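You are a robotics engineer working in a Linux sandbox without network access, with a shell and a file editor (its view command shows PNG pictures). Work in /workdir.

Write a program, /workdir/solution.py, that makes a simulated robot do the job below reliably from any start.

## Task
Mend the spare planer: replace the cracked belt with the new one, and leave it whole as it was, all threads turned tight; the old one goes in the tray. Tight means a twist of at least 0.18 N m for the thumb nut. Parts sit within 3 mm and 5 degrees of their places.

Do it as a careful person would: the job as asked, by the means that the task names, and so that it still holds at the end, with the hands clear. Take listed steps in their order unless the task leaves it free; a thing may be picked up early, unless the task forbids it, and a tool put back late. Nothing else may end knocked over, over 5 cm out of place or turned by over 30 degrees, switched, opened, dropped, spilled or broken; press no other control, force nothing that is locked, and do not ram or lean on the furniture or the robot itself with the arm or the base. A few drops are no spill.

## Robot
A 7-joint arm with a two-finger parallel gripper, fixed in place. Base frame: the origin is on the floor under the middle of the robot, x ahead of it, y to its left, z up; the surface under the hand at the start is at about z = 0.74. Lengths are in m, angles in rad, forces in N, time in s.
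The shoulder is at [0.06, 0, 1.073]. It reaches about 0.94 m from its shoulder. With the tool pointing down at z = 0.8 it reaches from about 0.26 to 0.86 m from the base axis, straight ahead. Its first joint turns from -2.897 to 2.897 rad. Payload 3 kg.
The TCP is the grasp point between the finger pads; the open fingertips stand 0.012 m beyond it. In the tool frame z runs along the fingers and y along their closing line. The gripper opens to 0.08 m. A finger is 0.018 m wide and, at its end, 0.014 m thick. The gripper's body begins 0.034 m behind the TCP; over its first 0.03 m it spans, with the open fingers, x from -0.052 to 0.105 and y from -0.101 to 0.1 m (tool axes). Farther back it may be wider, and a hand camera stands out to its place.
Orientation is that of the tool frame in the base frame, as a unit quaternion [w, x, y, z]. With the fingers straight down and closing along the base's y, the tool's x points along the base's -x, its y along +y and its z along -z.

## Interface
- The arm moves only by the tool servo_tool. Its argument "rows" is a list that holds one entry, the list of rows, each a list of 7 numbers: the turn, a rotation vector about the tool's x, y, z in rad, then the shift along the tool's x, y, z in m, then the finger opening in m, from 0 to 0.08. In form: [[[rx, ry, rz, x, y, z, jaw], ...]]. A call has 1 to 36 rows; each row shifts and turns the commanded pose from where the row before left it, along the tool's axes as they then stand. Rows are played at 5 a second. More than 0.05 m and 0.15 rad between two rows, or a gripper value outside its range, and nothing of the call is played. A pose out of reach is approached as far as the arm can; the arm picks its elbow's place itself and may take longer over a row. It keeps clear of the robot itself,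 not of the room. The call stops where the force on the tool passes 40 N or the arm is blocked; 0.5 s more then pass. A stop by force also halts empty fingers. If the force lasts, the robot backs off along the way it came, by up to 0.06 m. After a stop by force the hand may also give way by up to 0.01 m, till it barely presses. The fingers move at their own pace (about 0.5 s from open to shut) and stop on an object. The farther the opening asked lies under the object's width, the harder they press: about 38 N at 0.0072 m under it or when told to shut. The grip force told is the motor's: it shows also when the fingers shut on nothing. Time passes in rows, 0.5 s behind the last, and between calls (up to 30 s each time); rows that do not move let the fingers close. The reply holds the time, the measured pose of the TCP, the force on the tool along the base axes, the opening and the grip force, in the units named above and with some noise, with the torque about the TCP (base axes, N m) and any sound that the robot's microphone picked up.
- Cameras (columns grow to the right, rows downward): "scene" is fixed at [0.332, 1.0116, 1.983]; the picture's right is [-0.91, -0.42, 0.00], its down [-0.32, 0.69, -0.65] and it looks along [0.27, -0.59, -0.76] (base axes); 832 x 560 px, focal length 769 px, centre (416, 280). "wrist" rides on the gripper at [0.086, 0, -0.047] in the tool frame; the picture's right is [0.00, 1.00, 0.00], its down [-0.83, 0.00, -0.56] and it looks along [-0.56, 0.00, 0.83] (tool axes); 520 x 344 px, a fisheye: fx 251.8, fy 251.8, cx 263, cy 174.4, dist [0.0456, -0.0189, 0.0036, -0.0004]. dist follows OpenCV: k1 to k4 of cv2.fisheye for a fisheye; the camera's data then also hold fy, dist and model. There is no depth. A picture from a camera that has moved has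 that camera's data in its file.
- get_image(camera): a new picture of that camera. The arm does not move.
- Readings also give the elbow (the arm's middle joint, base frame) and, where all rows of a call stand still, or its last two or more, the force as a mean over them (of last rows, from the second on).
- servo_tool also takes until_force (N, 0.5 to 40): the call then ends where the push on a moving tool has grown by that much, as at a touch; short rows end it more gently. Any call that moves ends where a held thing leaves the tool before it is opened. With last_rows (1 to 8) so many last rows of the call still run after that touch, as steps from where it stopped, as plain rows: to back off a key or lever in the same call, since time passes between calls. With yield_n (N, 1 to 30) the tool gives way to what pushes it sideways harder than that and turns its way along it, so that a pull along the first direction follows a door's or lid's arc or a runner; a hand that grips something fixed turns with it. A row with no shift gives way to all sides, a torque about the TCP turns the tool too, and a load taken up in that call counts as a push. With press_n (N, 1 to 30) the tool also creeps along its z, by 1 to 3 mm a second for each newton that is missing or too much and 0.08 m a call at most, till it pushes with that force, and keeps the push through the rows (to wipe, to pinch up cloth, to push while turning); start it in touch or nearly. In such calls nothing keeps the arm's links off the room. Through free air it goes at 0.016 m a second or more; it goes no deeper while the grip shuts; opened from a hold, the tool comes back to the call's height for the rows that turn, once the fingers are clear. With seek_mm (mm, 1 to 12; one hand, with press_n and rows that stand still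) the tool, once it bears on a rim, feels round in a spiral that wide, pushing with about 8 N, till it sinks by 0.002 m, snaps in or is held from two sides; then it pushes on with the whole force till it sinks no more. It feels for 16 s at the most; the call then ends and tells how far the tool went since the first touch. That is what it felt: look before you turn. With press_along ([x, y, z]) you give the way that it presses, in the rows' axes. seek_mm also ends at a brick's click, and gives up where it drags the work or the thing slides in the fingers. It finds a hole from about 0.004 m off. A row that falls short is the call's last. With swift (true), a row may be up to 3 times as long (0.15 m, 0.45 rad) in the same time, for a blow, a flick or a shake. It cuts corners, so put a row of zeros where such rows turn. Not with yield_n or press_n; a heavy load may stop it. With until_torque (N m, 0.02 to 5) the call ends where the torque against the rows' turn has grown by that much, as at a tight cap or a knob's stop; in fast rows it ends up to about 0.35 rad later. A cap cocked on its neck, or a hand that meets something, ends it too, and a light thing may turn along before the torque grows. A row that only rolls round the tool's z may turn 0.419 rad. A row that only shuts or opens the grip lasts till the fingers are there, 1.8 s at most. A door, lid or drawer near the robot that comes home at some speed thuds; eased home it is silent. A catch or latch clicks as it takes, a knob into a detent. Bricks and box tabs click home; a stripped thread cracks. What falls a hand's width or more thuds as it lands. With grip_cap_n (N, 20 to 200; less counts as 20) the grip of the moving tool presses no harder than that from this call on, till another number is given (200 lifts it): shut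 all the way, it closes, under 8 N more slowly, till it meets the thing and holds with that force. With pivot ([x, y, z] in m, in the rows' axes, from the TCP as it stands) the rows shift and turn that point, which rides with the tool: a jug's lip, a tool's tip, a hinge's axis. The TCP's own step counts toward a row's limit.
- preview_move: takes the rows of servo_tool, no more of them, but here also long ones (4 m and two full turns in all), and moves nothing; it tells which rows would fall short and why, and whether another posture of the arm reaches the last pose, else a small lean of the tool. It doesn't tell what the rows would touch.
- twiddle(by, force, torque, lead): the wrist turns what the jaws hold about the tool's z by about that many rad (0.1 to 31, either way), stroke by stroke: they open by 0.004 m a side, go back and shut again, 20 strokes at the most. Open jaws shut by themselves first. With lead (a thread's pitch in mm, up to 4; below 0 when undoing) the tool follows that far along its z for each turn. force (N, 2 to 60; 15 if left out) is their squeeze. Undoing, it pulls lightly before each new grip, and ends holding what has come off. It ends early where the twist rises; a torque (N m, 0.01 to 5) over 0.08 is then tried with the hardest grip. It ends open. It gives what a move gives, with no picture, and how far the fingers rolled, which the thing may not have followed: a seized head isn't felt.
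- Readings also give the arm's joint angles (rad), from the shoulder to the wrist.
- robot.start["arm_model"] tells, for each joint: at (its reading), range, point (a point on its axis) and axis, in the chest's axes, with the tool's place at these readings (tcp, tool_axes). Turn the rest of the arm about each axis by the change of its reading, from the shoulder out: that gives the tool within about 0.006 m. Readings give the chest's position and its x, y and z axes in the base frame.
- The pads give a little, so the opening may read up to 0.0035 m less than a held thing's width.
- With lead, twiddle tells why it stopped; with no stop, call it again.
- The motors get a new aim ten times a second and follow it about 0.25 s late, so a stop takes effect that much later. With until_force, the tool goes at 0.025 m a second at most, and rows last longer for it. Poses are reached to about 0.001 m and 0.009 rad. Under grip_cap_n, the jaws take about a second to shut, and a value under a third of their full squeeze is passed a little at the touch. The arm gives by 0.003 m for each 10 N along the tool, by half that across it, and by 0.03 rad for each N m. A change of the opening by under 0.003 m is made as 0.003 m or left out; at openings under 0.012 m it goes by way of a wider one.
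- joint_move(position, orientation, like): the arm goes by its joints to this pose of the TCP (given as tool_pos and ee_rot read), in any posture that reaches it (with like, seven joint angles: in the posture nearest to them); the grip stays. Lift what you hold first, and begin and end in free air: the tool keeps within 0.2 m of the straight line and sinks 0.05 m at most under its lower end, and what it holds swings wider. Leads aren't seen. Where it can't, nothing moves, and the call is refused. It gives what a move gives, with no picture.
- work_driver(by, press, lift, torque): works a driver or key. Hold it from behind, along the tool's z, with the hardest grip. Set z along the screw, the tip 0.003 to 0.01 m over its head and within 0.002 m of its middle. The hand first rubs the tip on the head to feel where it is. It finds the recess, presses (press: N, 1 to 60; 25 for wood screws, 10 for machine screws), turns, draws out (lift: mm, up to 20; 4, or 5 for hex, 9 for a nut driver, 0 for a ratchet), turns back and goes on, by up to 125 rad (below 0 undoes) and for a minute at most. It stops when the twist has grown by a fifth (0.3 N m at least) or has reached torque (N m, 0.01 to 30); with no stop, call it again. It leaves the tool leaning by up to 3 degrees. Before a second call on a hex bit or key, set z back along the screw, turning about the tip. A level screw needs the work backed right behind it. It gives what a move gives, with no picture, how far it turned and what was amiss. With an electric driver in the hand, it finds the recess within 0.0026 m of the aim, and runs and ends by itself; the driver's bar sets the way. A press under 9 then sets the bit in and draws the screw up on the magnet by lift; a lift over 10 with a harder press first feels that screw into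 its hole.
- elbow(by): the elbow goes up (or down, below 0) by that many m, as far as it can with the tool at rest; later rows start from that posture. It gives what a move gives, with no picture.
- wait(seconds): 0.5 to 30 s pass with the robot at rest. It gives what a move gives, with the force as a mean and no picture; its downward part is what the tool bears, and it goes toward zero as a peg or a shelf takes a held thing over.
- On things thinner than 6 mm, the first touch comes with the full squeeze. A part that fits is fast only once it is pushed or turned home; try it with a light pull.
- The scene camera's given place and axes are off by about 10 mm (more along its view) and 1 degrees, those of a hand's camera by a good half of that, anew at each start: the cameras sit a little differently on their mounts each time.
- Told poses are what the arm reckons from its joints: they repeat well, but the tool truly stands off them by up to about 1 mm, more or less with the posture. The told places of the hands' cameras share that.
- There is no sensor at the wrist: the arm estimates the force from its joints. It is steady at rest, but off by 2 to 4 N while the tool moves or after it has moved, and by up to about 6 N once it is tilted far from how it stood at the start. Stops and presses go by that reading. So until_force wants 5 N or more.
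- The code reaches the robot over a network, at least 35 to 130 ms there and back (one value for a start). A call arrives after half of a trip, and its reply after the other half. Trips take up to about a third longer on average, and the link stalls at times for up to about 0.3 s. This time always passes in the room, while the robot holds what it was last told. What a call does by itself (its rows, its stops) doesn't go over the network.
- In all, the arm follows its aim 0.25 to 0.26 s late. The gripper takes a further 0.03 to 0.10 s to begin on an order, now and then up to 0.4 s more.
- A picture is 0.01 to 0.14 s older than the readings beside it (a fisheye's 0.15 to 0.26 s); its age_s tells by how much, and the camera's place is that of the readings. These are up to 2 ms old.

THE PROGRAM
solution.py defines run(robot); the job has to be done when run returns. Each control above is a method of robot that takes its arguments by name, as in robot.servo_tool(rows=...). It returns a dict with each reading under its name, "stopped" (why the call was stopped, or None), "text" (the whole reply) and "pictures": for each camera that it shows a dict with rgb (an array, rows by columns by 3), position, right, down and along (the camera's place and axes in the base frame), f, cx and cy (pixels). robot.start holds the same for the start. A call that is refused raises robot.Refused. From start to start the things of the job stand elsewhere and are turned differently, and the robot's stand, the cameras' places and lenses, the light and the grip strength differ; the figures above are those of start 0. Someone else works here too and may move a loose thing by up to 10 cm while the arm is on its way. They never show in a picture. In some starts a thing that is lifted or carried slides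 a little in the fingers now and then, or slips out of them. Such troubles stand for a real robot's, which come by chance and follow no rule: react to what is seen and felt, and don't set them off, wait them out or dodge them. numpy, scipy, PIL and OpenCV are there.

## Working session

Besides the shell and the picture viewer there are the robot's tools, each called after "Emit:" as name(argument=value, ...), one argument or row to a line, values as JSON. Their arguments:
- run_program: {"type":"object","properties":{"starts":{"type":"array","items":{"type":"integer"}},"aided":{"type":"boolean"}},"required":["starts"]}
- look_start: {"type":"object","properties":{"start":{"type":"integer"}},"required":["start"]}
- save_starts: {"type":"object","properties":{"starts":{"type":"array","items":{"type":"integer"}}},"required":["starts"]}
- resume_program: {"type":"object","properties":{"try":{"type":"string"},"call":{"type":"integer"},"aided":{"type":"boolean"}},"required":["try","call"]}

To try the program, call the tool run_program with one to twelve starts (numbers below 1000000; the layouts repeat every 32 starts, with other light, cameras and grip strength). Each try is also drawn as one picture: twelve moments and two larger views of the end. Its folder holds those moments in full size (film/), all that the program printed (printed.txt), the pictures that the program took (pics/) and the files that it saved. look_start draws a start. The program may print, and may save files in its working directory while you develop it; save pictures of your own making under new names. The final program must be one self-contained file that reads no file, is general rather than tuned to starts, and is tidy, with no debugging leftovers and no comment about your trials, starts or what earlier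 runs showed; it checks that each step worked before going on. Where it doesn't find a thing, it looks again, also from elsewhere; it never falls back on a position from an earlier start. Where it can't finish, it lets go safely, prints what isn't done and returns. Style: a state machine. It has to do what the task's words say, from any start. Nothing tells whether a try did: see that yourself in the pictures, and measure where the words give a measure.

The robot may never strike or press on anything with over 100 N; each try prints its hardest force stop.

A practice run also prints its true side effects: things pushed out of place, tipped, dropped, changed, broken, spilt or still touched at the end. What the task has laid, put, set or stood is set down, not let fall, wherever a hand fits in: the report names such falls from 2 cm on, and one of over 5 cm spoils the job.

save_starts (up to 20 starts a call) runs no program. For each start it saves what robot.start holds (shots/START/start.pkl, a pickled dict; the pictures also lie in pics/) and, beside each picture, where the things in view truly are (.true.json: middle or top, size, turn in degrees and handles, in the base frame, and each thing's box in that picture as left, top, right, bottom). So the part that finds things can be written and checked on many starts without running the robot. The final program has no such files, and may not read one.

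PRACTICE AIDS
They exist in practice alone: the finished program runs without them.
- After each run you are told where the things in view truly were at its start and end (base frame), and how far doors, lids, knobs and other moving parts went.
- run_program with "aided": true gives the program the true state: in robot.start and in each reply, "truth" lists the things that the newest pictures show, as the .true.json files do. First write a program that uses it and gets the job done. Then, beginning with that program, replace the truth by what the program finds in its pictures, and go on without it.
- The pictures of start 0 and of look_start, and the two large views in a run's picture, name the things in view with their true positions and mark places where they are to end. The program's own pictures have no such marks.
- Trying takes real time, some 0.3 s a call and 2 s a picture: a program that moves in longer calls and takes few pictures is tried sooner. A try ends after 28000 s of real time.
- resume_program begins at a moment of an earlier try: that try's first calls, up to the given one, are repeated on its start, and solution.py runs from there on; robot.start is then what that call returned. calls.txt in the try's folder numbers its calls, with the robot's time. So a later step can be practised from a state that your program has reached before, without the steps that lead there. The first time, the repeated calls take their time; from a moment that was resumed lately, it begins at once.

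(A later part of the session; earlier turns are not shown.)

```bash
cd /workdir && cat src/f_job.py
```

```text
# ------------------------------------------------------------------------------ the work at the bench

HOVER = 0.06            # the hand looks from this far over a hold
NEAR = 0.028            # and feels its way from this far
GENTLE = 20             # N with which the fingers first meet a part
TOPPLING = 0.35         # a part that is let go at a greater tilt may come to lie anyhow
CREDIBLE = 0.4          # the least support for a part that is seen where it is expected,
LIKELY = 0.56           # for one that is searched for,
CERTAIN = 0.64          # and for ending the search there

# Views of the drive: the tool's yaw against the pulleys' line, and its place over the cover's top.
CALIBRATION_VIEWS = [(-90, 0, 0.03, 0.17), (-180, -0.01, 0, 0.14), (0, 0, 0.02, 0.14), (75, 0, 0.02, 0.07),
                     (0, 0.02, 0, 0.05), (-90, -0.06, -0.02, 0.07), (-90, 0.06, 0, 0.07), (-180, -0.02, 0, 0.05)]
CHECK_VIEWS = [(-180, -0.02, 0, 0.06), (-90, 0, 0, 0.06), (0, 0.02, 0, 0.06)]

# Places in the cradle's frame (x away from the robot, y to its left) that the camera searches from.
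LOOKOUTS = [(0.02, 0.28), (-0.18, 0.0), (0.0, -0.3), (0.04, 0.0), (-0.2, 0.26), (-0.2, -0.26),
            (0.18, -0.2), (0.18, 0.14), (-0.06, 0.5), (-0.06, -0.52)]
TRAY_LOOKOUTS = [(0.0, -0.3), (-0.12, -0.35), (0.1, -0.4), (-0.03, 0.3)]
CARD_LOOKOUTS = [(0.0, 0.3), (0.03, 0.42), (-0.08, 0.22)]


class Bench:
    """What the robot knows of the work place, and its skills there."""

    def __init__(self, robot):
        self.robot, self.arm = robot, Arm(robot)
        self.nut, self.cover = Nut('thumb nut', True), Cover('belt cover', True)
        self.old_belt = Belt('cracked belt', True, OLD_BELT, 'streak')
        self.new_belt = Belt('new belt', False, NEW_BELT, 'yellow')
        self.parts = (self.nut, self.cover, self.old_belt, self.new_belt)
        self.held = None
        self.drive = self.tray = self.card = self.table_view = None

    # -- the room

    @property
    def cradle(self):
        return lifted(self.drive, TABLE_Z) @ frame(yaw=-DRIVE_SKEW)

    def seat(self, part):
        return shifted(self.drive, part.seat * Z)

    def fixtures(self):
        """Blocks for all that stands on the table and for the parts that sit on the drive."""
        if self.drive is None:
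            return []
        blocks = [Block(self.cradle, -0.057, 0.155, -0.184, 0.151, 0.755),                  # board
                  Block(self.cradle, -0.055, 0.015, -0.18, 0.145, 0.825, rough=True),       # walls
                  Block(self.cradle, 0.1, 0.15, -0.075, -0.025, 0.86, rough=True),          # rest of the handle
                  Block(self.cradle, -0.04, 0.138, -0.165, 0.129, PLATE_Z, rough=True)]     # planer
        for x0, x1, radius, top in ((0, 0, 0.007, STUD_TOP), (-HALF_SPAN, -HALF_SPAN, 0.017, PULLEY_TOP),
                                    (HALF_SPAN, HALF_SPAN, 0.011, PULLEY_TOP),
                                    (-HALF_SPAN, HALF_SPAN, 0.024, NUT_SEAT * self.cover.fitted),
                                    (0, 0, 0.013, (NUT_SEAT + 0.015) * self.nut.fitted)):
            blocks.append(Block(self.drive, x0, x1, 0, 0, PLATE_Z + top, radius))
        if self.tray is not None:
            x, y = TRAY_INSIDE / 2 + 0.0015
            blocks.append(Block(self.tray, -x, x, -y, y, TRAY_FLOOR_Z))
            blocks += [Block(self.tray, *wall, TABLE_Z + TRAY_HEIGHT, 0.003)
                       for wall in ((-x, x, y, y), (-x, x, -y, -y), (x, x, -y, y), (-x, -x, -y, y))]
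        if self.card is not None:
            width, height = CARD_SIZE
            blocks.append(Block(self.card, 0, height, -width / 2, width / 2,
                                TABLE_Z + height * np.sin(CARD_LEAN), slope=np.tan(CARD_LEAN)))
        return blocks

    def blocks(self, without=None):
        """The fixtures and the parts that lie about."""
        return self.fixtures() + [part.block() for part in self.parts if part.pose is not None
                                  and not (part.fitted or part.lost or part in (self.held, without))]

    # -- moving

    def detour(self, start, goal):
        """Stations that take a load between the drive and the cradle's sides over the bare table in front."""
        if start[2, 3] < goal[2, 3]:
            return self.detour(goal, start)[::-1]
        (x, y, _), (x_low, y_low, _) = place(inverse(self.cradle), [start[:3, 3], goal[:3, 3]])
        if x < -0.1 or abs(y) > 0.17 or abs(y_low) < 0.17:
            return []
        lane = [lifted(shifted(start, self.cradle[:3, :3] @ [-0.16 - x, 0.25 * (y_low - y), 0]), goal[2, 3])]
        return lane + [shifted(goal, self.cradle[:3, :3] @ [-0.15 - x_low, 0, 0])] * int(x_low > -0.1)

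    def travel(self, goal):
        """Bring the hand to the goal over everything in the way."""
        if self.arm.winding > 0.9:
            self.arm.lift_elbow()
            if self.arm.winding > 1.2:
                self.arm.unwind()
        stations, load = [self.arm.aim, goal], np.zeros((1, 3))
        if self.held is not None:
            load = place(self.held.grip, self.held.points)
            stations[1:1] = self.detour(*stations)
        distance, angle = apart(self.arm.aim, goal)
        if distance < 0.015 and angle < 0.1:
            stop = self.arm.move(goal, 0.005)
        else:
            stop = self.arm.follow(way_over(self.blocks(), stations, self.arm.jaw, load))
        if stop:
            raise Trouble('the arm was stopped on its way: ' + stop)

    def choose(self, options, blocks, beside):
        """The best of the options (cost, tool frame, opening, anything) that the arm reaches.

        The hand has to keep clear of the blocks, and its fingers of those `beside`.
        """
        waiting, rated, refused = sorted(options, key=lambda option: -option[0]), [], []
        while (waiting or rated) and len(refused) < 15:
            if waiting and (not rated or waiting[-1][0] < rated[0][0]):
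                cost, tool, opening, detail = waiting.pop()
                if reachable(tool):
                    roll = abs(posture(tool)[3] - posture(self.arm.aim)[3])
                    cost += (crowding(blocks, beside, tool, opening) + (0.03 if self.held is None else 0.12) * roll
                             + 0.5 * ramp(stretch(tool), FULL_STRETCH - 0.015, FULL_STRETCH))
                    if np.isfinite(cost):
                        heappush(rated, (cost, len(waiting), tool, detail))
                continue
            _, _, tool, detail = heappop(rated)
            if not any(np.less(apart(tool, other), (0.02, 0.12)).all() for other in refused):
                if self.arm.can_reach(tool):
                    return tool, detail
                refused.append(tool)
        raise Trouble('there is no way for the hand to get there')

    # -- looking

    def look_at(self, point, height, turn=0.0):
        """A view of a point from about this height over it."""
        yaw = azimuth(point) + turn
        tool = drawn_in(pointing(point + height * Z - 0.2 * height * heading(yaw), yaw))
        room = headroom(self.blocks(), np.vstack([body_points(tool), finger_points(tool, self.arm.jaw)]), 0.03)
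        self.travel(drawn_in(shifted(tool, max(0.0, 0.02 - room) * Z)))
        return self.arm.look()

    def views_of_drive(self, stations):
        views = []
        for yaw, x, y, z in stations:
            self.travel(drawn_in(self.drive @ pointing([x, y, NUT_SEAT + z], np.radians(yaw))))
            views.append(self.arm.look())
        return views

    def find_planer(self):
        """Find the closed drive, beginning where the scene camera shows the planer's colour."""
        places = [point for _, point in housing_places(View(self.robot.start['pictures']['scene']))]
        places += [SHOULDER + 0.7 * heading(angle) for angle in np.radians([0, 30, 60, 85, 15, -30, -60, -85])]
        for point in places:
            point = np.r_[point[:2], PLATE_Z]
            for _ in range(2):
                view = self.look_at(point, 0.23)
                table = grid(point[0] - 0.3, point[0] + 0.3, point[1] - 0.3, point[1] + 0.3, TABLE_Z)
                view.gains = self.arm.gains = colour_gains([view], table)
                pose, backed = find_drive(view, point)
                if backed < 0.45:
                    break
                if np.linalg.norm(pose[:2, 3] - point[:2]) < 0.04 and backed > 0.65:
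                    self.drive = lifted(pose, PLATE_Z)
                    return
                point = np.r_[pose[:2, 3], PLATE_Z]
        raise Trouble('the planer is not to be seen')

    def calibrate_camera(self):
        """Learn how the hand camera sits on its mount from views round the closed drive."""
        views = self.views_of_drive(CALIBRATION_VIEWS)
        self.arm.gains = colour_gains(views, place(self.cradle, grid(-0.26, -0.14, -0.16, 0.16, 0)))
        for view in views:
            view.gains, view.maps = self.arm.gains, {}
        drive, mount = calibrate_on_drive(views, self.drive)
        if np.median([support([view], CLOSED_DRIVE, drive) for view in views]) < 0.5:
            raise Trouble('the views of the drive do not agree')
        self.drive, self.arm.mount = drive, mount

    def lookouts(self, spots):
        return [place(self.cradle, [*spot, 0]) for spot in spots]

    def find_card(self):
        """The card only stands in the way: where no view shows one, there is none to keep clear of."""
        for point in self.lookouts(CARD_LOOKOUTS):
            sightings = CARD_PATTERN.search(self.look_at(point, 0.28), place(self.cradle, [0.19, 0.34, 0]),
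                                            TABLE_Z, 0.2, yaw_of(self.cradle), count=6)
            if sightings and sightings[0][2] > 0.5:
                self.card = sightings[0][1]
                return

    def find_tray(self):
        points = self.lookouts(TRAY_LOOKOUTS)
        for point in points if self.tray is None else [self.tray[:3, 3]] + points:
            sightings = TRAY_PATTERN.search(self.look_at(point, 0.25), point, TABLE_Z, 0.2, yaw_of(self.cradle))
            if sightings and sightings[0][2] > 0.5:
                self.tray = sightings[0][1]
                return
        raise Trouble('the tray is not to be seen')

    def review_drive(self, views):
        """Bring the drive's pose up to date."""
        shape = OPEN_DRIVE if not self.cover.fitted else CLOSED_DRIVE if self.nut.fitted else COVER
        pose, backed = fit(views, shape, self.drive)
        if backed < 0.35:
            raise Trouble('the drive is not where it was')
        self.drive = pose

    def views_round(self, point, height):
        """Views of a point from three sides."""
        turns = np.radians([-75, 0, 75]) * (1 if posture(self.arm.aim)[3] < azimuth(point) else -1)
        return [self.look_at(point, height, turn) for turn in turns]

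    def search_round(self, part, point):
        """The pose of a part near a point, seen from afar and then from close by, and the support for it."""
        fixtures = self.fixtures()
        point = np.r_[point[:2], ground(fixtures, point[None])[0]]
        views = self.views_round(point, 0.2)
        pose, backed = find_part(views, part, point, 0.18, fixtures)
        if backed < CREDIBLE:
            return None, 0.0
        point = place(pose, part.middle)
        return find_part(views + self.views_round(point, 0.08), part, point, 0.08, fixtures)

    def locate(self, part):
        """Search for a loose part: where it was last, then from all round the cradle."""
        points = self.lookouts(LOOKOUTS)
        if part.pose is not None:
            points = [part.centre] + sorted(points, key=lambda point: np.linalg.norm(point - part.centre))
        part.lost, part.fitted = True, False
        best = None, LIKELY
        for point in points:
            best = max(best, self.search_round(part, point), key=lambda found: found[1])
            if best[1] > CERTAIN:
                break
        if best[0] is None:
            raise Trouble(f'the {part.name} is not to be seen')
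        part.put_at(best[0], ground(self.fixtures(), place(best[0], [part.middle]))[0])
        part.fitted = part.is_on(self.seat(part))

    def review(self, part):
        """Look at a part from where the hand is; search for it if it is gone."""
        view = self.arm.look()
        if part.fitted:
            self.review_drive([view])
            part.pose = self.seat(part)
            return
        pose, backed = fit([view], part.shape, part.pose, FLAT, (12, 8, 5, 3, 2, 2), about=part.footprint)
        if backed > CREDIBLE:
            part.pose = pose
        else:
            self.locate(part)

    def inspect(self, part):
        """See how the held part lies in the fingers, where it can slide and swivel."""
        view = self.arm.look()
        nudges = [np.zeros(6)] + [sign * np.eye(6)[k] * part.slide for sign in (-0.8, 0.8) for k in (0, 2, 4)]
        fits = [fit([view], part.shape, view.tool @ twist(nudge) @ part.grip, part.slide, (14, 10, 6, 4, 3, 2, 2),
                    part.held_mask, view.tool) for nudge in nudges]
        pose, backed = max(fits, key=lambda found: found[1])
        pose, backed = fits[0] if fits[0][1] > backed - 0.1 else (pose, backed)
        if backed > CREDIBLE:
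            part.grip = inverse(view.tool) @ pose
        return view

    def is_seated(self, part):
        """Whether views from three sides show the part in its place on the drive."""
        views = self.views_of_drive(CHECK_VIEWS)
        part.pose, backed = fit(views, part.shape, self.seat(part), LEVEL if part is self.nut else LOOSE,
                                (12, 8, 5, 3, 2, 2))
        part.fitted = backed > CREDIBLE and part.is_on(self.seat(part))
        part.lost = not part.fitted
        if part.fitted:
            self.review_drive(views)
        return part.fitted

    # -- handling

    def best_hold(self, part):
        """The tool frame and the hold with which the part is best taken as it lies, or else dragged."""
        def options(holds):
            for hold in holds:
                tool = part.pose @ hold.tool
                misses = sum(np.less(apart(tool, miss), (0.01, 0.3)).all() for miss in part.misses)
                yield hold.cost + 2 * misses, tool, hold.opening, hold

        blocks = self.blocks(without=part)
        if part.fitted:
            return self.choose(options(hold for hold in part.holds() if hold.cost < 0.5), blocks, [])
        beside = [block for block in blocks if not (block.rough and block.holds(part.centre))]
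        try:
            return self.choose(options(part.holds()), blocks, beside)
        except Trouble:
            part.lost = True
            found = self.choose(options(part.drags()), blocks, beside)
            part.lost = False
            return found

    def come_over(self, part):
        """Hover over the best hold of the part until it lies as expected; gives the hold."""
        if part.fitted:
            part.pose = self.seat(part)
< truncated lines 298-387 >
...)
            self.arm.rise(0.015)
            return
        raise Trouble(f'the {part.name} does not come into the open')

    def clings(self, part, gap):
        """Whether the part has gone along with one of the pads, which have opened by the gap."""
        view = self.arm.look()
        fits = [fit([view], part.shape, view.tool @ frame(side * gap * Y) @ part.grip, (0.003,) * 3 + (0.03,) * 3,
                    (5, 3, 2, 2), about=view.tool) for side in (0, -1, 1)]
        pose, backed = max(fits, key=lambda found: found[1])
        between_pads = place(pose @ inverse(part.grip), np.zeros(3))
        return backed > CREDIBLE and abs(place(inverse(view.tool), between_pads)[1]) > 0.6 * gap

    def let_go(self):
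        """Open the fingers and draw them back; an upright part that clings to a pad is gripped and let go anew."""
        part, self.held = self.held, None
        part.pose, gap = self.arm.pose @ part.grip, (part.hold.opening - self.arm.opening) / 2
        self.arm.grip(part.hold.opening)
        for _ in range(3):
            if tilt_of(part.pose) > TOPPLING or not self.clings(part, gap):
                break
            self.arm.grip(0.0, grip_cap_n=GENTLE)
            self.arm.grip(part.hold.opening)
        self.arm.draw_back(0.02, 0.005)
        self.arm.draw_back(HOVER - 0.02)

    def lay_options(self, part, targets, leans):
        """Tool frames that lay the held part at the targets (cost, pose).

        The part is level, leans outward, or gives as much as the hand needs to stand less aslant.
        A hand that lies nearly flat has to point away from the robot, or the forearm comes too low.
        """
        options = []
        for cost, target in targets:
            level, middle = target @ inverse(part.grip), place(target, part.middle)
            outward, upward = np.cross(heading(azimuth(middle)), Z), unit(np.cross(level[:3, 2], -Z))
            gives = [lean_of(level) - most for most in np.radians([70, 60, 49, 40, 32, 24, 12])]
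            turns = [lean * outward for lean in np.radians(leans)] + [give * upward for give in gives if give > 0]
            for turn in turns:
                tool = turned(level, middle, turn)
                points = np.vstack([place(tool @ part.grip, part.points), finger_points(tool, part.hold.opening)])
                if lean_of(tool) < np.radians(71 if tool[:3, 2] @ heading(azimuth(middle)) > 0.8 else 50):
                    options.append((cost + 14 * np.linalg.norm(turn), resting(tool, points, target[2, 3]),
                                    part.hold.opening, target))
        return options

    def lay_down(self, part, targets, leans):
        """Set the held part down at the best of the targets and let go of it."""
        blocks = self.blocks()
        tool, target = self.choose(self.lay_options(part, targets, leans), blocks, blocks)
        self.travel(drawn_in(shifted(tool, 0.04 * Z)))
        self.inspect(part)
        targets = [(cost + 5 * apart(target, other)[0] + apart(target, other)[1], other) for cost, other in targets]
        tool, target = self.choose(self.lay_options(part, targets, leans), blocks, blocks)
        self.travel(drawn_in(shifted(tool, 0.04 * Z)))
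        self.arm.move(shifted(tool, 0.02 * Z), 0.01)
        if self.arm.feel_down(shifted(tool, -0.001 * Z), 6) > 0.012:
            raise Trouble(f'something is in the way of the {part.name}')
        self.let_go()
        if tilt_of(part.pose) > TOPPLING:
            self.locate(part)
        else:
            part.pose = frame([*part.pose[:2, 3], target[2, 3]], yaw_of(part.pose))
            self.review(part)

    def park(self, part):
        """Lay the held part on bare table in front of the cradle."""
        wish = np.array([-0.165, -0.13 if part is self.cover else 0.0 if part is self.nut else 0.1])
        blocks, targets = self.blocks(), []
        for x in (-0.145, -0.165, -0.19):
            for y in np.arange(-0.25, 0.26, 0.04):
                for yaw in np.radians(range(0, 360, 30)):
                    target = self.cradle @ frame([x, y, 0], yaw)
                    points = place(target, part.points)
                    if ground(blocks, points, 0.035).max() > TABLE_Z:
                        continue
                    around = place(target, 1.3 * part.points * [1, 1, 0])[None]
                    bare = self.table_view.read(self.table_view.map('table'), self.table_view.project(around)).mean()
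                    askew = 0.0 if part is self.nut else abs(np.sin(yaw))
                    targets.append((5 * np.linalg.norm([x, y] - wish) + 3 * (1 - bare) + 0.5 * askew, target))
        if not targets:
            raise Trouble('there is no free place on the table')
        self.lay_down(part, sorted(targets, key=lambda target: target[0])[:120], (0, -12, 12))

    def in_tray(self, points):
        """How far the points keep inside the tray's walls."""
        inside = place(inverse(self.tray), points)[:, :2]
        return (TRAY_INSIDE / 2 - np.abs(inside)).min()

    def scrap(self, part):
        """Lay the held part in the tray."""
        points = np.vstack([part.points, finger_points(inverse(part.grip), part.hold.opening)])
        targets = []
        for x in np.arange(-0.03, 0.031, 0.01):
            for y in np.arange(-0.03, 0.031, 0.01):
                for yaw in np.radians(range(0, 360, 15)):
                    target = lifted(self.tray, TRAY_FLOOR_Z) @ frame([x, y, 0], yaw)
                    gap = self.in_tray(place(target, points))
                    if gap > 0.006:
                        targets.append((0.012 / gap, target))
        self.lay_down(part, targets, (0, 5, 10, 15))

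    def put_on(self, part):
        """Bring the held part down onto the drive; gives the height that is left over its seat."""
        def goal():
            turn = yaw_of(self.cradle) - yaw_of(self.drive @ inverse(part.grip) @ DOWN) if part is self.nut else 0.0
            return self.seat(part) @ frame(yaw=turn) @ inverse(part.grip)

        self.travel(shifted(goal(), (part.fall + 0.02) * Z))
        self.inspect(part)
        if not part.is_held_well():
            raise Trouble(f'the {part.name} has moved in the fingers')
        tool = goal()
        self.arm.move(shifted(tool, part.fall * Z), 0.005)
        left = self.arm.feel_down(shifted(tool, -0.0005 * Z), 6, 0.002)
        for radius, too_high in ((3, min(part.play, 0.002)), (5, part.play)):
            if left > too_high:
                self.arm.feel_round(radius)
                left = self.arm.pose[2, 3] - tool[2, 3]
        return left


# ------------------------------------------------------------------------------ the job

class State(Enum):
    SURVEY = 'find the planer, the tray and the new belt'
    UNSCREW_NUT = 'take off the thumb nut'
    PARK_NUT = 'lay the thumb nut aside'
    LIFT_COVER = 'take off the belt cover'
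    PARK_COVER = 'lay the belt cover aside'
    PULL_OLD_BELT = 'take off the cracked belt'
    SCRAP_OLD_BELT = 'lay the cracked belt in the tray'
    TAKE_NEW_BELT = 'take the new belt'
    FIT_NEW_BELT = 'put the new belt on the pulleys'
    TAKE_COVER = 'take the belt cover'
    FIT_COVER = 'put the belt cover back'
    TAKE_NUT = 'take the thumb nut'
    START_NUT = 'put the thumb nut on its stud'
    TIGHTEN_NUT = 'turn the thumb nut tight'
    DONE = 'done'


# Where the job goes on after trouble in a state that begins with a part in the hand.
FALL_BACK = {State.PARK_NUT: State.UNSCREW_NUT, State.PARK_COVER: State.LIFT_COVER,
             State.SCRAP_OLD_BELT: State.PULL_OLD_BELT, State.FIT_NEW_BELT: State.TAKE_NEW_BELT,
             State.FIT_COVER: State.TAKE_COVER, State.START_NUT: State.TAKE_NUT, State.TIGHTEN_NUT: State.TAKE_NUT}
MOST_VISITS = 8
TIGHT = 0.35            # N m asked of the wrist, whose reading is rough


class Job(Bench):
    """The state machine.  Each state has a method of its name that gives the next state."""

    def __init__(self, robot):
        super().__init__(robot)
        self.visits = Counter()

    def run(self):
        state = State.SURVEY
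        while state is not State.DONE and self.visits[state] < MOST_VISITS:
            self.visits[state] += 1
            try:
                state = getattr(self, state.name.lower())()
            except (Trouble, self.robot.Refused) as trouble:
                print(f'Trouble in "{state.value}": {trouble}')
                self.free_hand(isinstance(trouble, Slipped))
                state = FALL_BACK.get(state, state)
        self.withdraw()
        steps = list(State)
        undone = [step.value for step in steps[steps.index(state):-1]]
        print('Not done: ' + '; '.join(undone) if undone else 'The planer has its new belt.')

    def free_hand(self, slipped):
        """After trouble: get clear, lay down what is still held, and straighten the arm."""
        for attempt in range(3):
            try:
                if slipped and self.held is not None:
                    self.held.pose, self.held.lost = self.arm.pose @ self.held.grip, True
                    self.held = None
                if self.arm.aim[2, 3] < PLATE_Z + 0.15:
                    self.arm.move(drawn_in(shifted(self.arm.aim, 0.04 * Z)), 0.01)
                if not slipped and (self.held is None or attempt):
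                    self.arm.unwind()
                if self.held is not None:
                    self.park(self.held)
                return
            except (Trouble, self.robot.Refused) as trouble:
                slipped = isinstance(trouble, Slipped)
        self.withdraw()

    def withdraw(self):
        """Set what is held down where it is, and bring the empty hand well over the work."""
        try:
            if self.held is not None:
                self.held.lost = True
                self.arm.feel_down(lifted(self.arm.aim, TABLE_Z), 6)
                self.let_go()
            self.arm.move(drawn_in(lifted(self.arm.aim, max(self.arm.aim[2, 3], PLATE_Z + 0.2))))
        except (Trouble, self.robot.Refused) as trouble:
            print(f'Trouble in getting clear: {trouble}')
            if isinstance(trouble, Slipped):
                self.held = None

    def is_aside(self, part):
        """Whether a part that has been off the drive lies on the table, out of the way."""
        if part.lost:
            self.locate(part)
        return not part.fitted and part.lowest < TABLE_Z + 0.003

    def survey(self):
        self.drive = None
        self.find_planer()
        self.calibrate_camera()
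        self.find_card()
        self.locate(self.new_belt)
        self.table_view = self.look_at(place(self.cradle, [-0.17, 0.0, 0]), 0.3)
        self.find_tray()
        return State.UNSCREW_NUT

    def unscrew_nut(self):
        if self.is_aside(self.nut):
            return State.LIFT_COVER
        self.take(self.nut)
        return State.PARK_NUT

    def park_nut(self):
        self.park(self.nut)
        return State.LIFT_COVER if self.is_aside(self.nut) else State.UNSCREW_NUT

    def lift_cover(self):
        if self.is_aside(self.cover):
            return State.PULL_OLD_BELT
        self.take(self.cover)
        return State.PARK_COVER

    def park_cover(self):
        self.park(self.cover)
        return State.PULL_OLD_BELT if self.is_aside(self.cover) else State.LIFT_COVER

    def is_scrapped(self):
        part = self.old_belt
        return not part.fitted and self.in_tray(place(part.pose, part.points)) > -0.005

    def take_until(self, part, is_good):
        """Take a part; as long as only an awkward hold reaches it, lay it in the open and take it anew."""
        for _ in range(5):
            self.take(part)
            if is_good():
                return
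            self.park(part)
        raise Trouble(f'the {part.name} cannot be held well')

    def pull_old_belt(self):
        """Also a belt that has fallen into the tray is taken up, to be set down there."""
        self.find_tray()
        if self.visits[State.PULL_OLD_BELT] == MOST_VISITS and self.is_scrapped():
            print('Not done: the cracked belt has fallen into the tray and could not be set down anew')
            return State.TAKE_NEW_BELT
        self.take_until(self.old_belt, lambda: lean_of(inverse(self.old_belt.grip)) < 0.45)
        return State.SCRAP_OLD_BELT

    def scrap_old_belt(self):
        self.scrap(self.old_belt)
        self.find_tray()
        return State.TAKE_NEW_BELT if self.is_scrapped() else State.PULL_OLD_BELT

    def take_new_belt(self):
        self.take_until(self.new_belt, self.new_belt.is_held_well)
        return State.FIT_NEW_BELT

    def fit_new_belt(self):
        if self.put_on(self.new_belt) > 0.007:
            raise Trouble('the new belt does not go over the pulleys')
        self.let_go()
        if not self.is_seated(self.new_belt):
            raise Trouble('the new belt does not sit on the pulleys')
        return State.TAKE_COVER

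    def take_cover(self):
        self.take_until(self.cover, self.cover.is_held_well)
        return State.FIT_COVER

    def fit_cover(self):
        if self.put_on(self.cover) > 0.006:
            raise Trouble('the belt cover does not go over the drive')
        self.let_go()
        if not self.is_seated(self.cover):
            raise Trouble('the belt cover does not sit on its plate')
        return State.TAKE_NUT

    def take_nut(self):
        self.take_until(self.nut, self.nut.is_held_well)
        return State.START_NUT

    def start_nut(self):
        if self.put_on(self.nut) > self.nut.play:
            raise Trouble('the thumb nut does not find its stud')
        self.held, self.arm.least_opening, self.nut.fitted = None, None, True
        return State.TIGHTEN_NUT

    def turn_nut(self, by, torque):
        """Turn the nut on, with the fingertips clear of the cover; gives how far, and whether the twist rose."""
        lowest = PLATE_Z + NUT_SEAT + 0.0145
        if self.arm.pose[2, 3] < lowest:
            self.arm.move(lifted(self.arm.aim, lowest + 0.001))
        stop, rolled = self.arm.twiddle(by=by, force=30, torque=torque, lead=1000 * LEAD)
        return rolled, 'torque asked' in stop

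    def tighten_nut(self):
        """The wrist's reading is rough: a rise of the twist counts only at the thread's end, and is tried again."""
        total, tight = 0.0, False
        for torque in (TIGHT,) * 5 + (0.85 * TIGHT,) * 3:
            rolled, rose = self.turn_nut(31, torque)
            total += rolled
            tight = rose and total > 2 * np.pi * (THREAD / LEAD - 0.2)
            if tight:
                self.turn_nut(2, torque)
                break
        self.arm.grip(self.nut.hold.opening)
        self.arm.ease_wrist(1.5)
        self.arm.rise(HOVER)
        if not (self.is_seated(self.nut) and tight and self.nut.pose[2, 3] < PLATE_Z + NUT_SEAT + 0.0015):
            raise Trouble('the thumb nut is not tight')
        return State.DONE


def run(robot):
    Job(robot).run()
```

```bash
cd /workdir && cat dev/z_debug.py && cat rs.sh lg.sh && sed -n 295,392p src/f_job.py
```

```text
# ======== dev only
import pickle, time, traceback
np.set_printoptions(legacy='1.25', suppress=True, linewidth=250)
_log = None
def log(*a):
    global _log
    if _log is None: _log = open('log.txt', 'w')
    print(*a, file=_log, flush=True)
def _f(T): return f"[{T[0,3]*1e3:.1f} {T[1,3]*1e3:.1f} {T[2,3]*1e3:.1f} yaw {np.degrees(yaw_of(T)):.1f} tilt {np.degrees(tilt_of(T)):.1f}]" if T is not None else None
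def _t(T):
    p = posture(T); return f"[{p[0]*1e3:.1f} {p[1]*1e3:.1f} {p[2]*1e3:.1f} yaw {np.degrees(p[3]):.1f} lean {np.degrees(p[4:]).round(1)}]"
class Spy:
    def __init__(s, r): s.r = r; s.start = r.start; s.Refused = r.Refused; s.n = 0; s.truth = {}
    def __getattr__(s, name):
        def call(**k):
            rep = getattr(s.r, name)(**k); s.n += 1
            if 'truth' in rep:
                s.truth = {t['name']: t for t in rep['truth']}
            if name == 'get_image':
                log(f'  #{s.n} pic', [(n, t['centre'], t.get('yaw'), t.get('tilt')) for n, t in s.truth.items() if n in ('belt', 'cracked belt', 'belt cover', 'thumb nut')] or '')
            elif name == 'preview_move':
                if 'short' in rep['text']: log(f'  #{s.n} preview', rep['text'][:200])
            else:
                extra = [l[:170] for l in rep['text'].split('\n') if not l.startswith(('elbow', 'chest', 'time_s', 'tool_pos', 'ee_rot', 'force', 'mean f', 'ft_t', 'opening', 'finger_f', 'joint'))]
                opt = {a: b for a, b in k.items() if a != 'rows'}
                if name != 'wait' or extra: log(f"  #{s.n} {name[:5]} {len(k['rows'][0]) if 'rows' in k else ''} {opt or ''} t={rep['time_s']} p={rep['tool_pos']} F={rep['force']} w={rep['opening']} q3={rep['joint angles'][2]:.2f} q7={rep['joint angles'][6]:.2f}", *extra)
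            return rep
        return call
def _tr(s, p):
    t = s.robot.truth.get('belt' if p is s.new_belt else p.name)
    if t is None: return 'no truth'
    mid = p.middle if p is not s.nut else np.array([0, 0, .0075])
    return f"TRUTH off {((place(p.pose, mid) - t['centre']) * 1e3).round().astype(int)} tilt {t.get('tilt')} in cradle {(place(inverse(s.cradle), t['centre']) * 1e3).round().astype(int)}"
def _wrap(cls, name, show):
    old = getattr(cls, name)
    def new(self, *a, **k):
        try: r = old(self, *a, **k)
        except Trouble as e:
            log(f'! {name}: {e}'); raise
        log(f'> {name}', show(self, r, *a)); return r
    setattr(cls, name, new)
_fit = fit
_last = [0]
def fit(*a, **k):
    r = _fit(*a, **k); _last[0] = round(r[1], 2); return r
_wrap(Bench, 'find_planer', lambda s, r: _f(s.drive))
_wrap(Bench, 'calibrate_camera', lambda s, r: (_f(s.drive), (untwist(s.arm.mount) * [1e3, 1e3, 1e3, 57.3, 57.3, 57.3]).round(1)))
_wrap(Bench, 'find_card', lambda s, r: _f(s.card))
_wrap(Bench, 'find_tray', lambda s, r: _f(s.tray))
_wrap(Bench, 'review_drive', lambda s, r, v: (_f(s.drive), _last[0]))
_wrap(Bench, 'locate', lambda s, r, p: (p.name, _f(p.pose), p.fitted, _tr(s, p)))
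_wrap(Bench, 'search_round', lambda s, r, p, at: (p.name, s.robot.n, (place(inverse(s.cradle), at)[:2] * 1e3).round(), _f(r[0]), round(r[1], 2)))
_wrap(Bench, 'review', lambda s, r, p: (p.name, _f(p.pose), _last[0], _tr(s, p)))
_wrap(Bench, 'inspect', lambda s, r, p: (p.name, 'tool on part', _t(inverse(p.grip)), 'part', _f(s.arm.pose @ p.grip), round(support([r], p.shape, r.tool @ p.grip, p.held_mask), 2)))
_wrap(Bench, 'is_seated', lambda s, r, p: (p.name, r, _f(p.pose), _f(s.seat(p))))
_wrap(Bench, 'choose', lambda s, r, *a: (_t(r[0]), round(stretch(r[0]), 3), getattr(r[1], 'cost', '')))
_wrap(Bench, 'clings', lambda s, r, p, g: (p.name, r))
_wrap(Bench, 'put_on', lambda s, r, p: (p.name, round(r * 1e3, 1)))
def _state(name):
    old = getattr(Job, name)
    def new(self):
        log(f'=== {name} (call {self.robot.n}, cpu {time.process_time():.0f})')
        pickle.dump(self.snapshot(), open(f'state_{self.robot.n:04d}_{name}.pkl', 'wb'))
        return old(self)
    setattr(Job, name, new)
def _snap(s):
    return dict(drive=s.drive, tray=s.tray, card=s.card, mount=s.arm.mount, parts=[(p.pose, p.lost, p.fitted, p.grip) for p in s.parts], held=None if s.held is None else s.parts.index(s.held), jaw=s.arm.jaw)
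Job.snapshot = _snap
for _s in list(State)[:-1]: _state(_s.name.lower())
_look = Arm.look
def _keep(self):
    self.settle(self.robot.wait(seconds=0.5))
    picture = self.robot.get_image(camera='wrist')['pictures']['wrist']
    d = dict(picture); d['rgb'] = cv2.imencode('.png', np.asarray(picture['rgb'], np.uint8))[1]
    pickle.dump((d, self.mount, self.pose, self.opening, self.robot.truth), open(f'view_{self.robot.n:04d}.pkl', 'wb'))
    return View(picture, self.mount, self.gains, self.pose, self.opening)
Arm.look = _keep
def run(robot):
    try: Job(Spy(robot)).run()
    except Exception:
        log(traceback.format_exc()); raise
#!/bin/bash
# rs.sh RUN : troubles and searches
grep -E '^(!|> (locate|search_round))|passed its limit|blocked|Trace|Error' runs/$1/log.txt | grep -vE "^! (put_on|find_tray): dropped" | sed -E 's/yaw //g; s/array\(//; s/  +/ /g' | awk '/search_round/{s=$0; if (s ~ /0\.[89][0-9]?\)$/ || s ~ /1\.0\)$/) next} {print}' | sed -E "s/'\[[0-9. -]+tilt/'[tilt/" | cut -c1-${2:-150}
#!/bin/bash
# lg.sh run : high-level log
grep -E '^(=|>|!|Trace|  File|[A-Za-z]*Error)|stopped|preview|sound|heard' runs/$1/log.txt | cut -c1-${2:-200}
        """Hover over the best hold of the part until it lies as expected; gives the hold."""
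        if part.fitted:
            part.pose = self.seat(part)
        elif part.pose is None or part.lost:
            self.locate(part)
        for _ in range(5):
            tool, hold = self.best_hold(part)
            hover = drawn_in(shifted(tool, (HOVER - NEAR) * Z - NEAR * hold.down))
            self.arm.jaw = hold.opening
            self.travel(hover)
            self.review(part)
            distance, angle = apart(tool, part.pose @ hold.tool)
            if distance < 0.006 and angle < 0.06 and apart(hover, self.arm.aim)[0] < 0.005:
                return hold
        raise Trouble(f'the {part.name} does not stay where it is seen')

    def miss(self, part, hold, reason):
        """Give up a hold: open the fingers and go back the way they came."""
        part.misses.append(part.pose @ hold.tool)
        part.lost = not part.fitted
        self.arm.grip(hold.opening)
        self.arm.move(shifted(self.arm.aim, -NEAR * hold.down), 0.01)
        raise Trouble(f'the fingers {reason} the {part.name}')

    def go_round(self, part, hold):
        """Lower the open fingers round the part."""
        tool = part.pose @ hold.tool
        self.arm.move(shifted(tool, -NEAR * hold.down), 0.01)
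        if self.arm.feel_down(tool, 8) > 0.003:
            self.miss(part, hold, 'came down on something at')

    def shut_on(self, part, hold):
        """Shut the fingers, gently at first, and check by their opening that they have the part."""
        for cap in (GENTLE, part.squeeze):
            self.arm.grip(0.0, grip_cap_n=cap)
        if not hold.width[0] < self.arm.opening < hold.width[1]:
            self.miss(part, hold, 'have not got')
        self.held, part.hold, part.grip, part.fitted = part, hold, hold.grip, False
        self.arm.least_opening = hold.width[0]

    def slide(self, part, hold):
        """Draw a hooked part into the open, toward the robot; in the tray, to its middle."""
        part.lost, part.slides = True, part.slides + 1
        blocks, start, points = self.blocks(), self.arm.aim, place(part.pose, part.points)
        finger = min(finger_points(start, hold.opening), key=lambda point: np.linalg.norm(point - part.centre))
        x, y, _ = place(inverse(self.cradle), finger)

        def cost(aside, shift):
            cramped = [min(crowding(blocks, blocks, tool, hold.opening), 99)
                       + 20 * (headroom(blocks, points + tool[:3, 3] - start[:3, 3], 0.01) < -0.006)
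                       for tool in between(start, shifted(start, shift), 0.01, 0.1)]
            return np.mean(cramped) + 3 * abs(abs(y + aside) - 0.29) * (x > -0.06) + abs(aside)

        if self.in_tray(part.centre[None]) > 0:
            shift = (self.tray[:3, 3] - part.centre) * [1, 1, 0]
        else:
            _, shift = min(((aside, self.cradle[:3, :3] @ [min(-0.21 - x, -0.03), aside, 0])
                            for aside in np.arange(-0.15, 0.16, 0.03)), key=lambda way: cost(*way))
        self.arm.move(shifted(start, shift), 0.01, until_force=14)
        part.pose = shifted(part.pose, (self.arm.pose[:3, 3] - start[:3, 3]) * [1, 1, 0])
        self.arm.move(shifted(self.arm.aim, 0.004 * Z - 0.006 * unit(shift)))
        self.arm.rise(HOVER)

    def unscrew(self, hold):
        """Turn the nut off its stud; where the wrist does not tell that it is off, a light pull does."""
        loose = shifted(self.seat(self.nut), THREAD * Z) @ hold.tool
        for _ in range(7):
            stop, _ = self.arm.twiddle(by=-31, force=20, torque=0.8, lead=-1000 * LEAD)
            if 'come off' not in stop:
                if self.arm.pose[2, 3] < loose[2, 3] + 0.002:
                    continue
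                self.arm.move(frame(loose[:3, 3], turn=self.arm.aim[:3, :3]), 0.003)
            self.shut_on(self.nut, hold)
            if not self.arm.move(shifted(self.arm.aim, 0.012 * Z), 0.003, until_force=12):
                return
            self.arm.grip(hold.opening)
            self.held = None
            self.arm.move(frame(loose[:3, 3] - 0.001 * Z, turn=self.arm.aim[:3, :3]), 0.003)
        raise Trouble('the thumb nut does not come off')

    def take(self, part):
        """Grip a part and lift it; one that the hand cannot grip where it lies is first slid into the open."""
        for _ in range(4):
            hold = self.come_over(part)
            self.go_round(part, hold)
            if hold.width is None:
                self.slide(part, hold)
                continue
            if part is self.nut and part.fitted:
                self.unscrew(hold)
            else:
                self.shut_on(part, hold)
            self.arm.rise(0.02, 0.004)
            self.arm.rise(0.015)
            return
        raise Trouble(f'the {part.name} does not come into the open')

    def clings(self, part, gap):
```

```bash
cd /workdir && cat src/d_arm.py
```

```text
# ------------------------------------------------------------------------------ the arm

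SHOULDER = np.array([0.06, 0.0, 1.073])
FULL_STRETCH = 0.708                        # from the shoulder to the wrist
MIDDLE_ROLL = np.radians(45)                # of the tool's yaw against the arm's azimuth
ROLL_PLAY = np.radians(150)
FREE_Z = 1.12                               # over everything on the table
PLAIN_JOINTS = [-0.3, 0, 2.2, 0, 1.3, 0]    # all but the first, with the elbow up and the wrist straight
DOWN = frame(turn=np.diag([-1.0, 1.0, -1.0]))


class Trouble(Exception):
    """A step did not work out."""


class Slipped(Trouble):
    """The held part has left the fingers."""


def azimuth(point):
    return np.arctan2(point[1] - SHOULDER[1], point[0] - SHOULDER[0])


def pointing(at, yaw, lean=(0, 0)):
    """The tool with its fingers down, its camera behind the heading `yaw`, then leant about x and y."""
    return twist(np.r_[at, lean, 0]) @ frame(yaw=yaw) @ DOWN


def posture(tool):
    """The arguments of `pointing` in one row, with the yaw counted as the wrist has to roll."""
    lean = unit(np.cross(-Z, tool[:3, 2])) * lean_of(tool)
    yaw = yaw_of(twist(np.r_[0, 0, 0, -lean]) @ tool @ DOWN)
    middle = azimuth(tool[:3, 3]) + MIDDLE_ROLL
    return np.r_[tool[:3, 3], middle + wrap(yaw - middle), lean[:2]]


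def between(start, goal, pace, turn):
    """Tool frames after the start up to the goal, at most `pace` and `turn` apart."""
    a, b = posture(start), posture(goal)
    count = int(max(np.linalg.norm(b[:3] - a[:3]) / pace, np.linalg.norm(b[3:] - a[3:]) / turn)) + 1
    return [pointing(p[:3], p[3], p[4:]) for p in np.linspace(a, b, count + 1)[1:]]


def wrist_of(tool):
    """About where the arm's wrist is when the tool has this frame."""
    along = tool[:3, 2]
    flange = tool[:3, 3] - 0.207 * along
    out = flange - SHOULDER
    return flange - 0.088 * unit(out - along * (out @ along))


def stretch(tool):
    return np.linalg.norm(wrist_of(tool) - SHOULDER)


def reachable(tool):
    roll = posture(tool)[3] - azimuth(tool[:3, 3])
    return stretch(tool) < FULL_STRETCH and abs(roll - MIDDLE_ROLL) < ROLL_PLAY


def drawn_in(tool):
    """The tool frame, drawn toward the robot as far as the arm's length asks."""
    while stretch(tool) > FULL_STRETCH + 0.003:
        tool = shifted(tool, -0.003 * heading(azimuth(tool[:3, 3])))
    return tool


def grid(x0, x1, y0, y1, z):
    return [(x, y, z) for x in np.linspace(x0, x1, int((x1 - x0) / 0.02) + 2)
            for y in np.linspace(y0, y1, int((y1 - y0) / 0.02) + 2)]


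# The gripper's body with its ends, the bracket with the camera across it, and the flange over both.
PALM = np.vstack([grid(-0.031, 0.031, -0.06, 0.06, -0.034), grid(-0.017, 0.017, -0.101, 0.101, -0.04),
                  grid(-0.031, 0.031, -0.101, 0.101, -0.07), grid(-0.053, -0.04, -0.016, 0.016, -0.045),
                  grid(0.04, 0.085, -0.03, 0.03, -0.04), grid(0.09, 0.103, -0.02, 0.02, -0.054),
                  grid(0.08, 0.111, -0.03, 0.03, -0.07), grid(-0.062, 0.062, -0.062, 0.062, -0.11)])


def body_points(tool):
    """Points on the underside of the gripper's body and of the wrist."""
    return np.vstack([place(tool, PALM), wrist_of(tool) - 0.06 * Z + circle(0.06, 0.04)[0]])


def finger_points(tool, opening):
    return place(tool, [(x, side * (opening / 2 + y), z) for x in (-0.009, 0, 0.009) for side in (-1, 1)
                        for y, z in ((0, 0.012), (0.007, 0.012), (0.014, 0.012), (0.018, -0.005), (0.032, -0.022))])


def lean_of(tool):
    return tilt_of(tool @ DOWN)


class Arm:
    """Moves the tool and keeps the latest readings; `aim` is the pose that the motors are told."""

    def __init__(self, robot):
        self.robot = robot
        self.read(robot.start)
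        self.aim = self.pose
        self.jaw = min(self.opening, 0.08)
        self.mount, self.gains = np.eye(4), np.ones(3)
        self.least_opening = None       # under this, what was held is gone

    def read(self, reply):
        """Take in a reply; gives the reason for which the call was stopped, if any."""
        w, x, y, z = reply['ee_rot']
        self.pose = frame(reply['tool_pos'], turn=Rotation.from_quat([x, y, z, w]).as_matrix())
        self.opening, self.joints = reply['opening'], reply['joint angles']
        return reply['stopped'] or ''

    def settle(self, reply):
        """Take in the reply to a move and bring the aim in line with it."""
        stop = self.read(reply)
        gap = untwist(inverse(self.aim) @ self.pose)
        if np.greater(apart(self.aim, self.pose), (0.012, 0.07)).any():
            stop = stop or 'it falls short'
        for part, jitter in ((gap[:3], 0.0008), (gap[3:], 0.009)):
            part *= 1.0 if stop else 0.3 + 0.7 * ramp(np.linalg.norm(part), jitter, 2.5 * jitter)
        self.aim = self.aim @ twist(gap)
        if self.least_opening is not None and self.opening < self.least_opening:
            self.least_opening = None
            raise Slipped('the part has slipped out of the fingers')
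        return stop

    def rows(self, way):
        steps = [untwist(inverse(a) @ b) for a, b in zip([self.aim] + way, way)]
        return [[*map(float, step[3:]), *map(float, step[:3]), self.jaw] for step in steps]

    def follow(self, way, **options):
        """Go through closely spaced tool frames; gives the reason for a stop on the way."""
        for first in range(0, len(way), 36):
            part = way[first:first + 36]
            if np.greater(apart(self.aim, part[0]), (0.049, 0.148)).any():
                return 'it falls short'
            reply = self.robot.servo_tool(rows=[self.rows(part)], **options)
            self.aim = part[-1]
            stop = self.settle(reply)
            if stop:
                return stop
        return ''

    def move(self, goal, pace=0.02, **options):
        return self.follow(between(self.aim, goal, pace, 0.12), **options)

    def rise(self, by, pace=0.01):
        if self.move(drawn_in(shifted(self.aim, by * Z)), pace):
            raise Trouble('the hand was held back as it rose')

    def draw_back(self, by, pace=0.01):
        if self.move(drawn_in(self.aim @ frame(-by * Z)), pace):
            raise Trouble('the hand was held back')

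    @property
    def winding(self):
        """How far the upper arm is rolled out of the upright plane through the hand."""
        return abs(self.joints[2])

    def lift_elbow(self):
        self.settle(self.robot.elbow(by=0.3))

    def ease_wrist(self, room):
        """Roll the tool until the last joint has this much room to either end."""
        low, high = self.robot.start['arm_model']['range'][6]
        by = np.clip(self.joints[6], low + room, high - room) - self.joints[6]
        if by:
            self.follow([self.aim @ frame(yaw=roll) for roll in np.linspace(0, by, int(abs(by) / 0.12) + 2)[1:]])

    def unwind(self):
        """Rise into free air and take the plain posture there."""
        self.ease_wrist(0.3)
        self.lift_elbow()
        self.move(drawn_in(lifted(self.aim, max(self.aim[2, 3], FREE_Z))))
        if self.pose[2, 3] < FREE_Z - 0.1:
            raise Trouble('the hand does not get into free air')
        yaw = azimuth(self.pose[:3, 3])
        self.aim = pointing(np.r_[SHOULDER[:2], FREE_Z] + 0.45 * heading(yaw), yaw)
        self.settle(self.robot.joint_move(position=self.aim[:3, 3].tolist(), orientation=quaternion(self.aim).tolist(),
                                          like=[float(yaw), *PLAIN_JOINTS]))

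    def feel_down(self, goal, force, pace=0.004):
        """Go to the goal or to a touch before it; gives the height that is left."""
        self.move(goal, pace, until_force=force)
        return self.pose[2, 3] - goal[2, 3]

    def feel_round(self, radius_mm):
        """Bear on what lies under the hand and feel in a spiral for the place where it sinks."""
        self.follow([self.aim] * 5, press_n=6, seek_mm=radius_mm)
        self.aim = self.pose

    def grip(self, opening, **options):
        self.jaw, self.least_opening = opening, None
        self.follow([self.aim], **options)

    def twiddle(self, **options):
        reply = self.robot.twiddle(**options)
        stop = self.read(reply)
        self.aim, self.jaw = self.pose, self.opening
        return stop, reply['fingers rolled']

    def can_reach(self, goal):
        rows = self.rows(between(self.aim, goal, 0.2, 0.8))
        return 'would fall short' not in self.robot.preview_move(rows=[rows])['text']

    def look(self):
        """A picture of the hand camera, taken at rest."""
        self.settle(self.robot.wait(seconds=0.5))
        picture = self.robot.get_image(camera='wrist')['pictures']['wrist']
        return View(picture, self.mount, self.gains, self.pose, self.opening)


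# ------------------------------------------------------------------------------ the room

class Block:
    """An obstacle on the table: a rectangle in a frame, grown by `radius`, and its top.

    Its front rises with the `slope`.  A `rough` one only bounds a thing that has hollows.
    """

    def __init__(self, pose, x0, x1, y0, y1, top, radius=0.0, slope=1e3, rough=False):
        self.seen_from, self.low, self.high = inverse(pose), np.array([x0, y0]), np.array([x1, y1])
        self.top, self.radius, self.slope, self.rough = top, radius, slope, rough

    def height(self, points, margin):
        flat, margin = place(self.seen_from, points)[:, :2], margin + self.radius
        inside = np.linalg.norm(flat - np.clip(flat, self.low, self.high), axis=1) <= margin
        front = TABLE_Z + self.slope * (flat[:, 0] - self.low[0] + margin)
        return np.where(inside, np.minimum(self.top, front), TABLE_Z)

    def holds(self, point):
        return self.height(point[None], 0.0)[0] > point[2]


def ground(blocks, points, margin=0.0):
    """The height of whatever stands within the margin of each point."""
    return np.max([np.full(len(points), TABLE_Z)] + [block.height(points, margin) for block in blocks], axis=0)


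def bedrock(blocks, points, margin=0.0):
    """The height under which no part is to be had at each point; rough blocks have hollows near their tops."""
    return np.max([block.height(points, margin) - 0.025 * block.rough for block in blocks], axis=0)


def headroom(blocks, points, margin):
    """How far the points keep over whatever stands within the margin of them."""
    return (points[:, 2] - ground(blocks, points, margin)).min()


# Steps of closeness: the margin round the points, the room under them, and the cost.
BODY_ROOM = [(0.025, 0.006, 0.0), (0.015, 0.006, 0.3), (0.008, 0.005, 1.3), (0.004, 0.003, 3.0)]
FINGER_ROOM = [(0.01, -0.001, 0.0), (0.005, -0.001, 0.5), (0.0015, -0.001, 1.5)]


def closeness(blocks, points, steps):
    return next((cost for margin, room, cost in steps if headroom(blocks, points, margin) > room), np.inf)


def crowding(blocks, beside, tool, opening):
    """A cost for how near the hand comes to the blocks, and its fingers to those beside them."""
    return (closeness(blocks, body_points(tool), BODY_ROOM)
            + closeness(beside, finger_points(tool, opening), FINGER_ROOM))


def way_over(blocks, stations, opening, load):
    """Tool frames that lead by the stations well over the blocks, with the load's points in the hand."""
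    start, goal = stations[0], stations[-1]
    way = [start] + [tool for a, b in zip(stations, stations[1:]) for tool in between(a, b, 0.02, 0.12)]
    heights = np.array([tool[2, 3] for tool in way])
    room = [headroom(blocks, np.vstack([body_points(tool), finger_points(tool, opening), place(tool, load)]), 0.03)
            for tool in way]
    heights = np.maximum(heights, heights - room + 0.02)
    steps_away = np.abs(np.subtract.outer(np.arange(len(way)), np.arange(len(way))))
    heights = (heights - 0.025 * np.maximum(steps_away - 1, 0)).max(1)
    heights = np.minimum(np.maximum.accumulate(heights), np.maximum.accumulate(heights[::-1])[::-1])
    corners = [start] + [drawn_in(lifted(tool, z)) for tool, z in zip(way, heights)] + [goal]
    return [tool for a, b in zip(corners, corners[1:]) if not np.allclose(a, b, atol=1e-5)
            for tool in between(a, b, 0.035, 0.13)]
```

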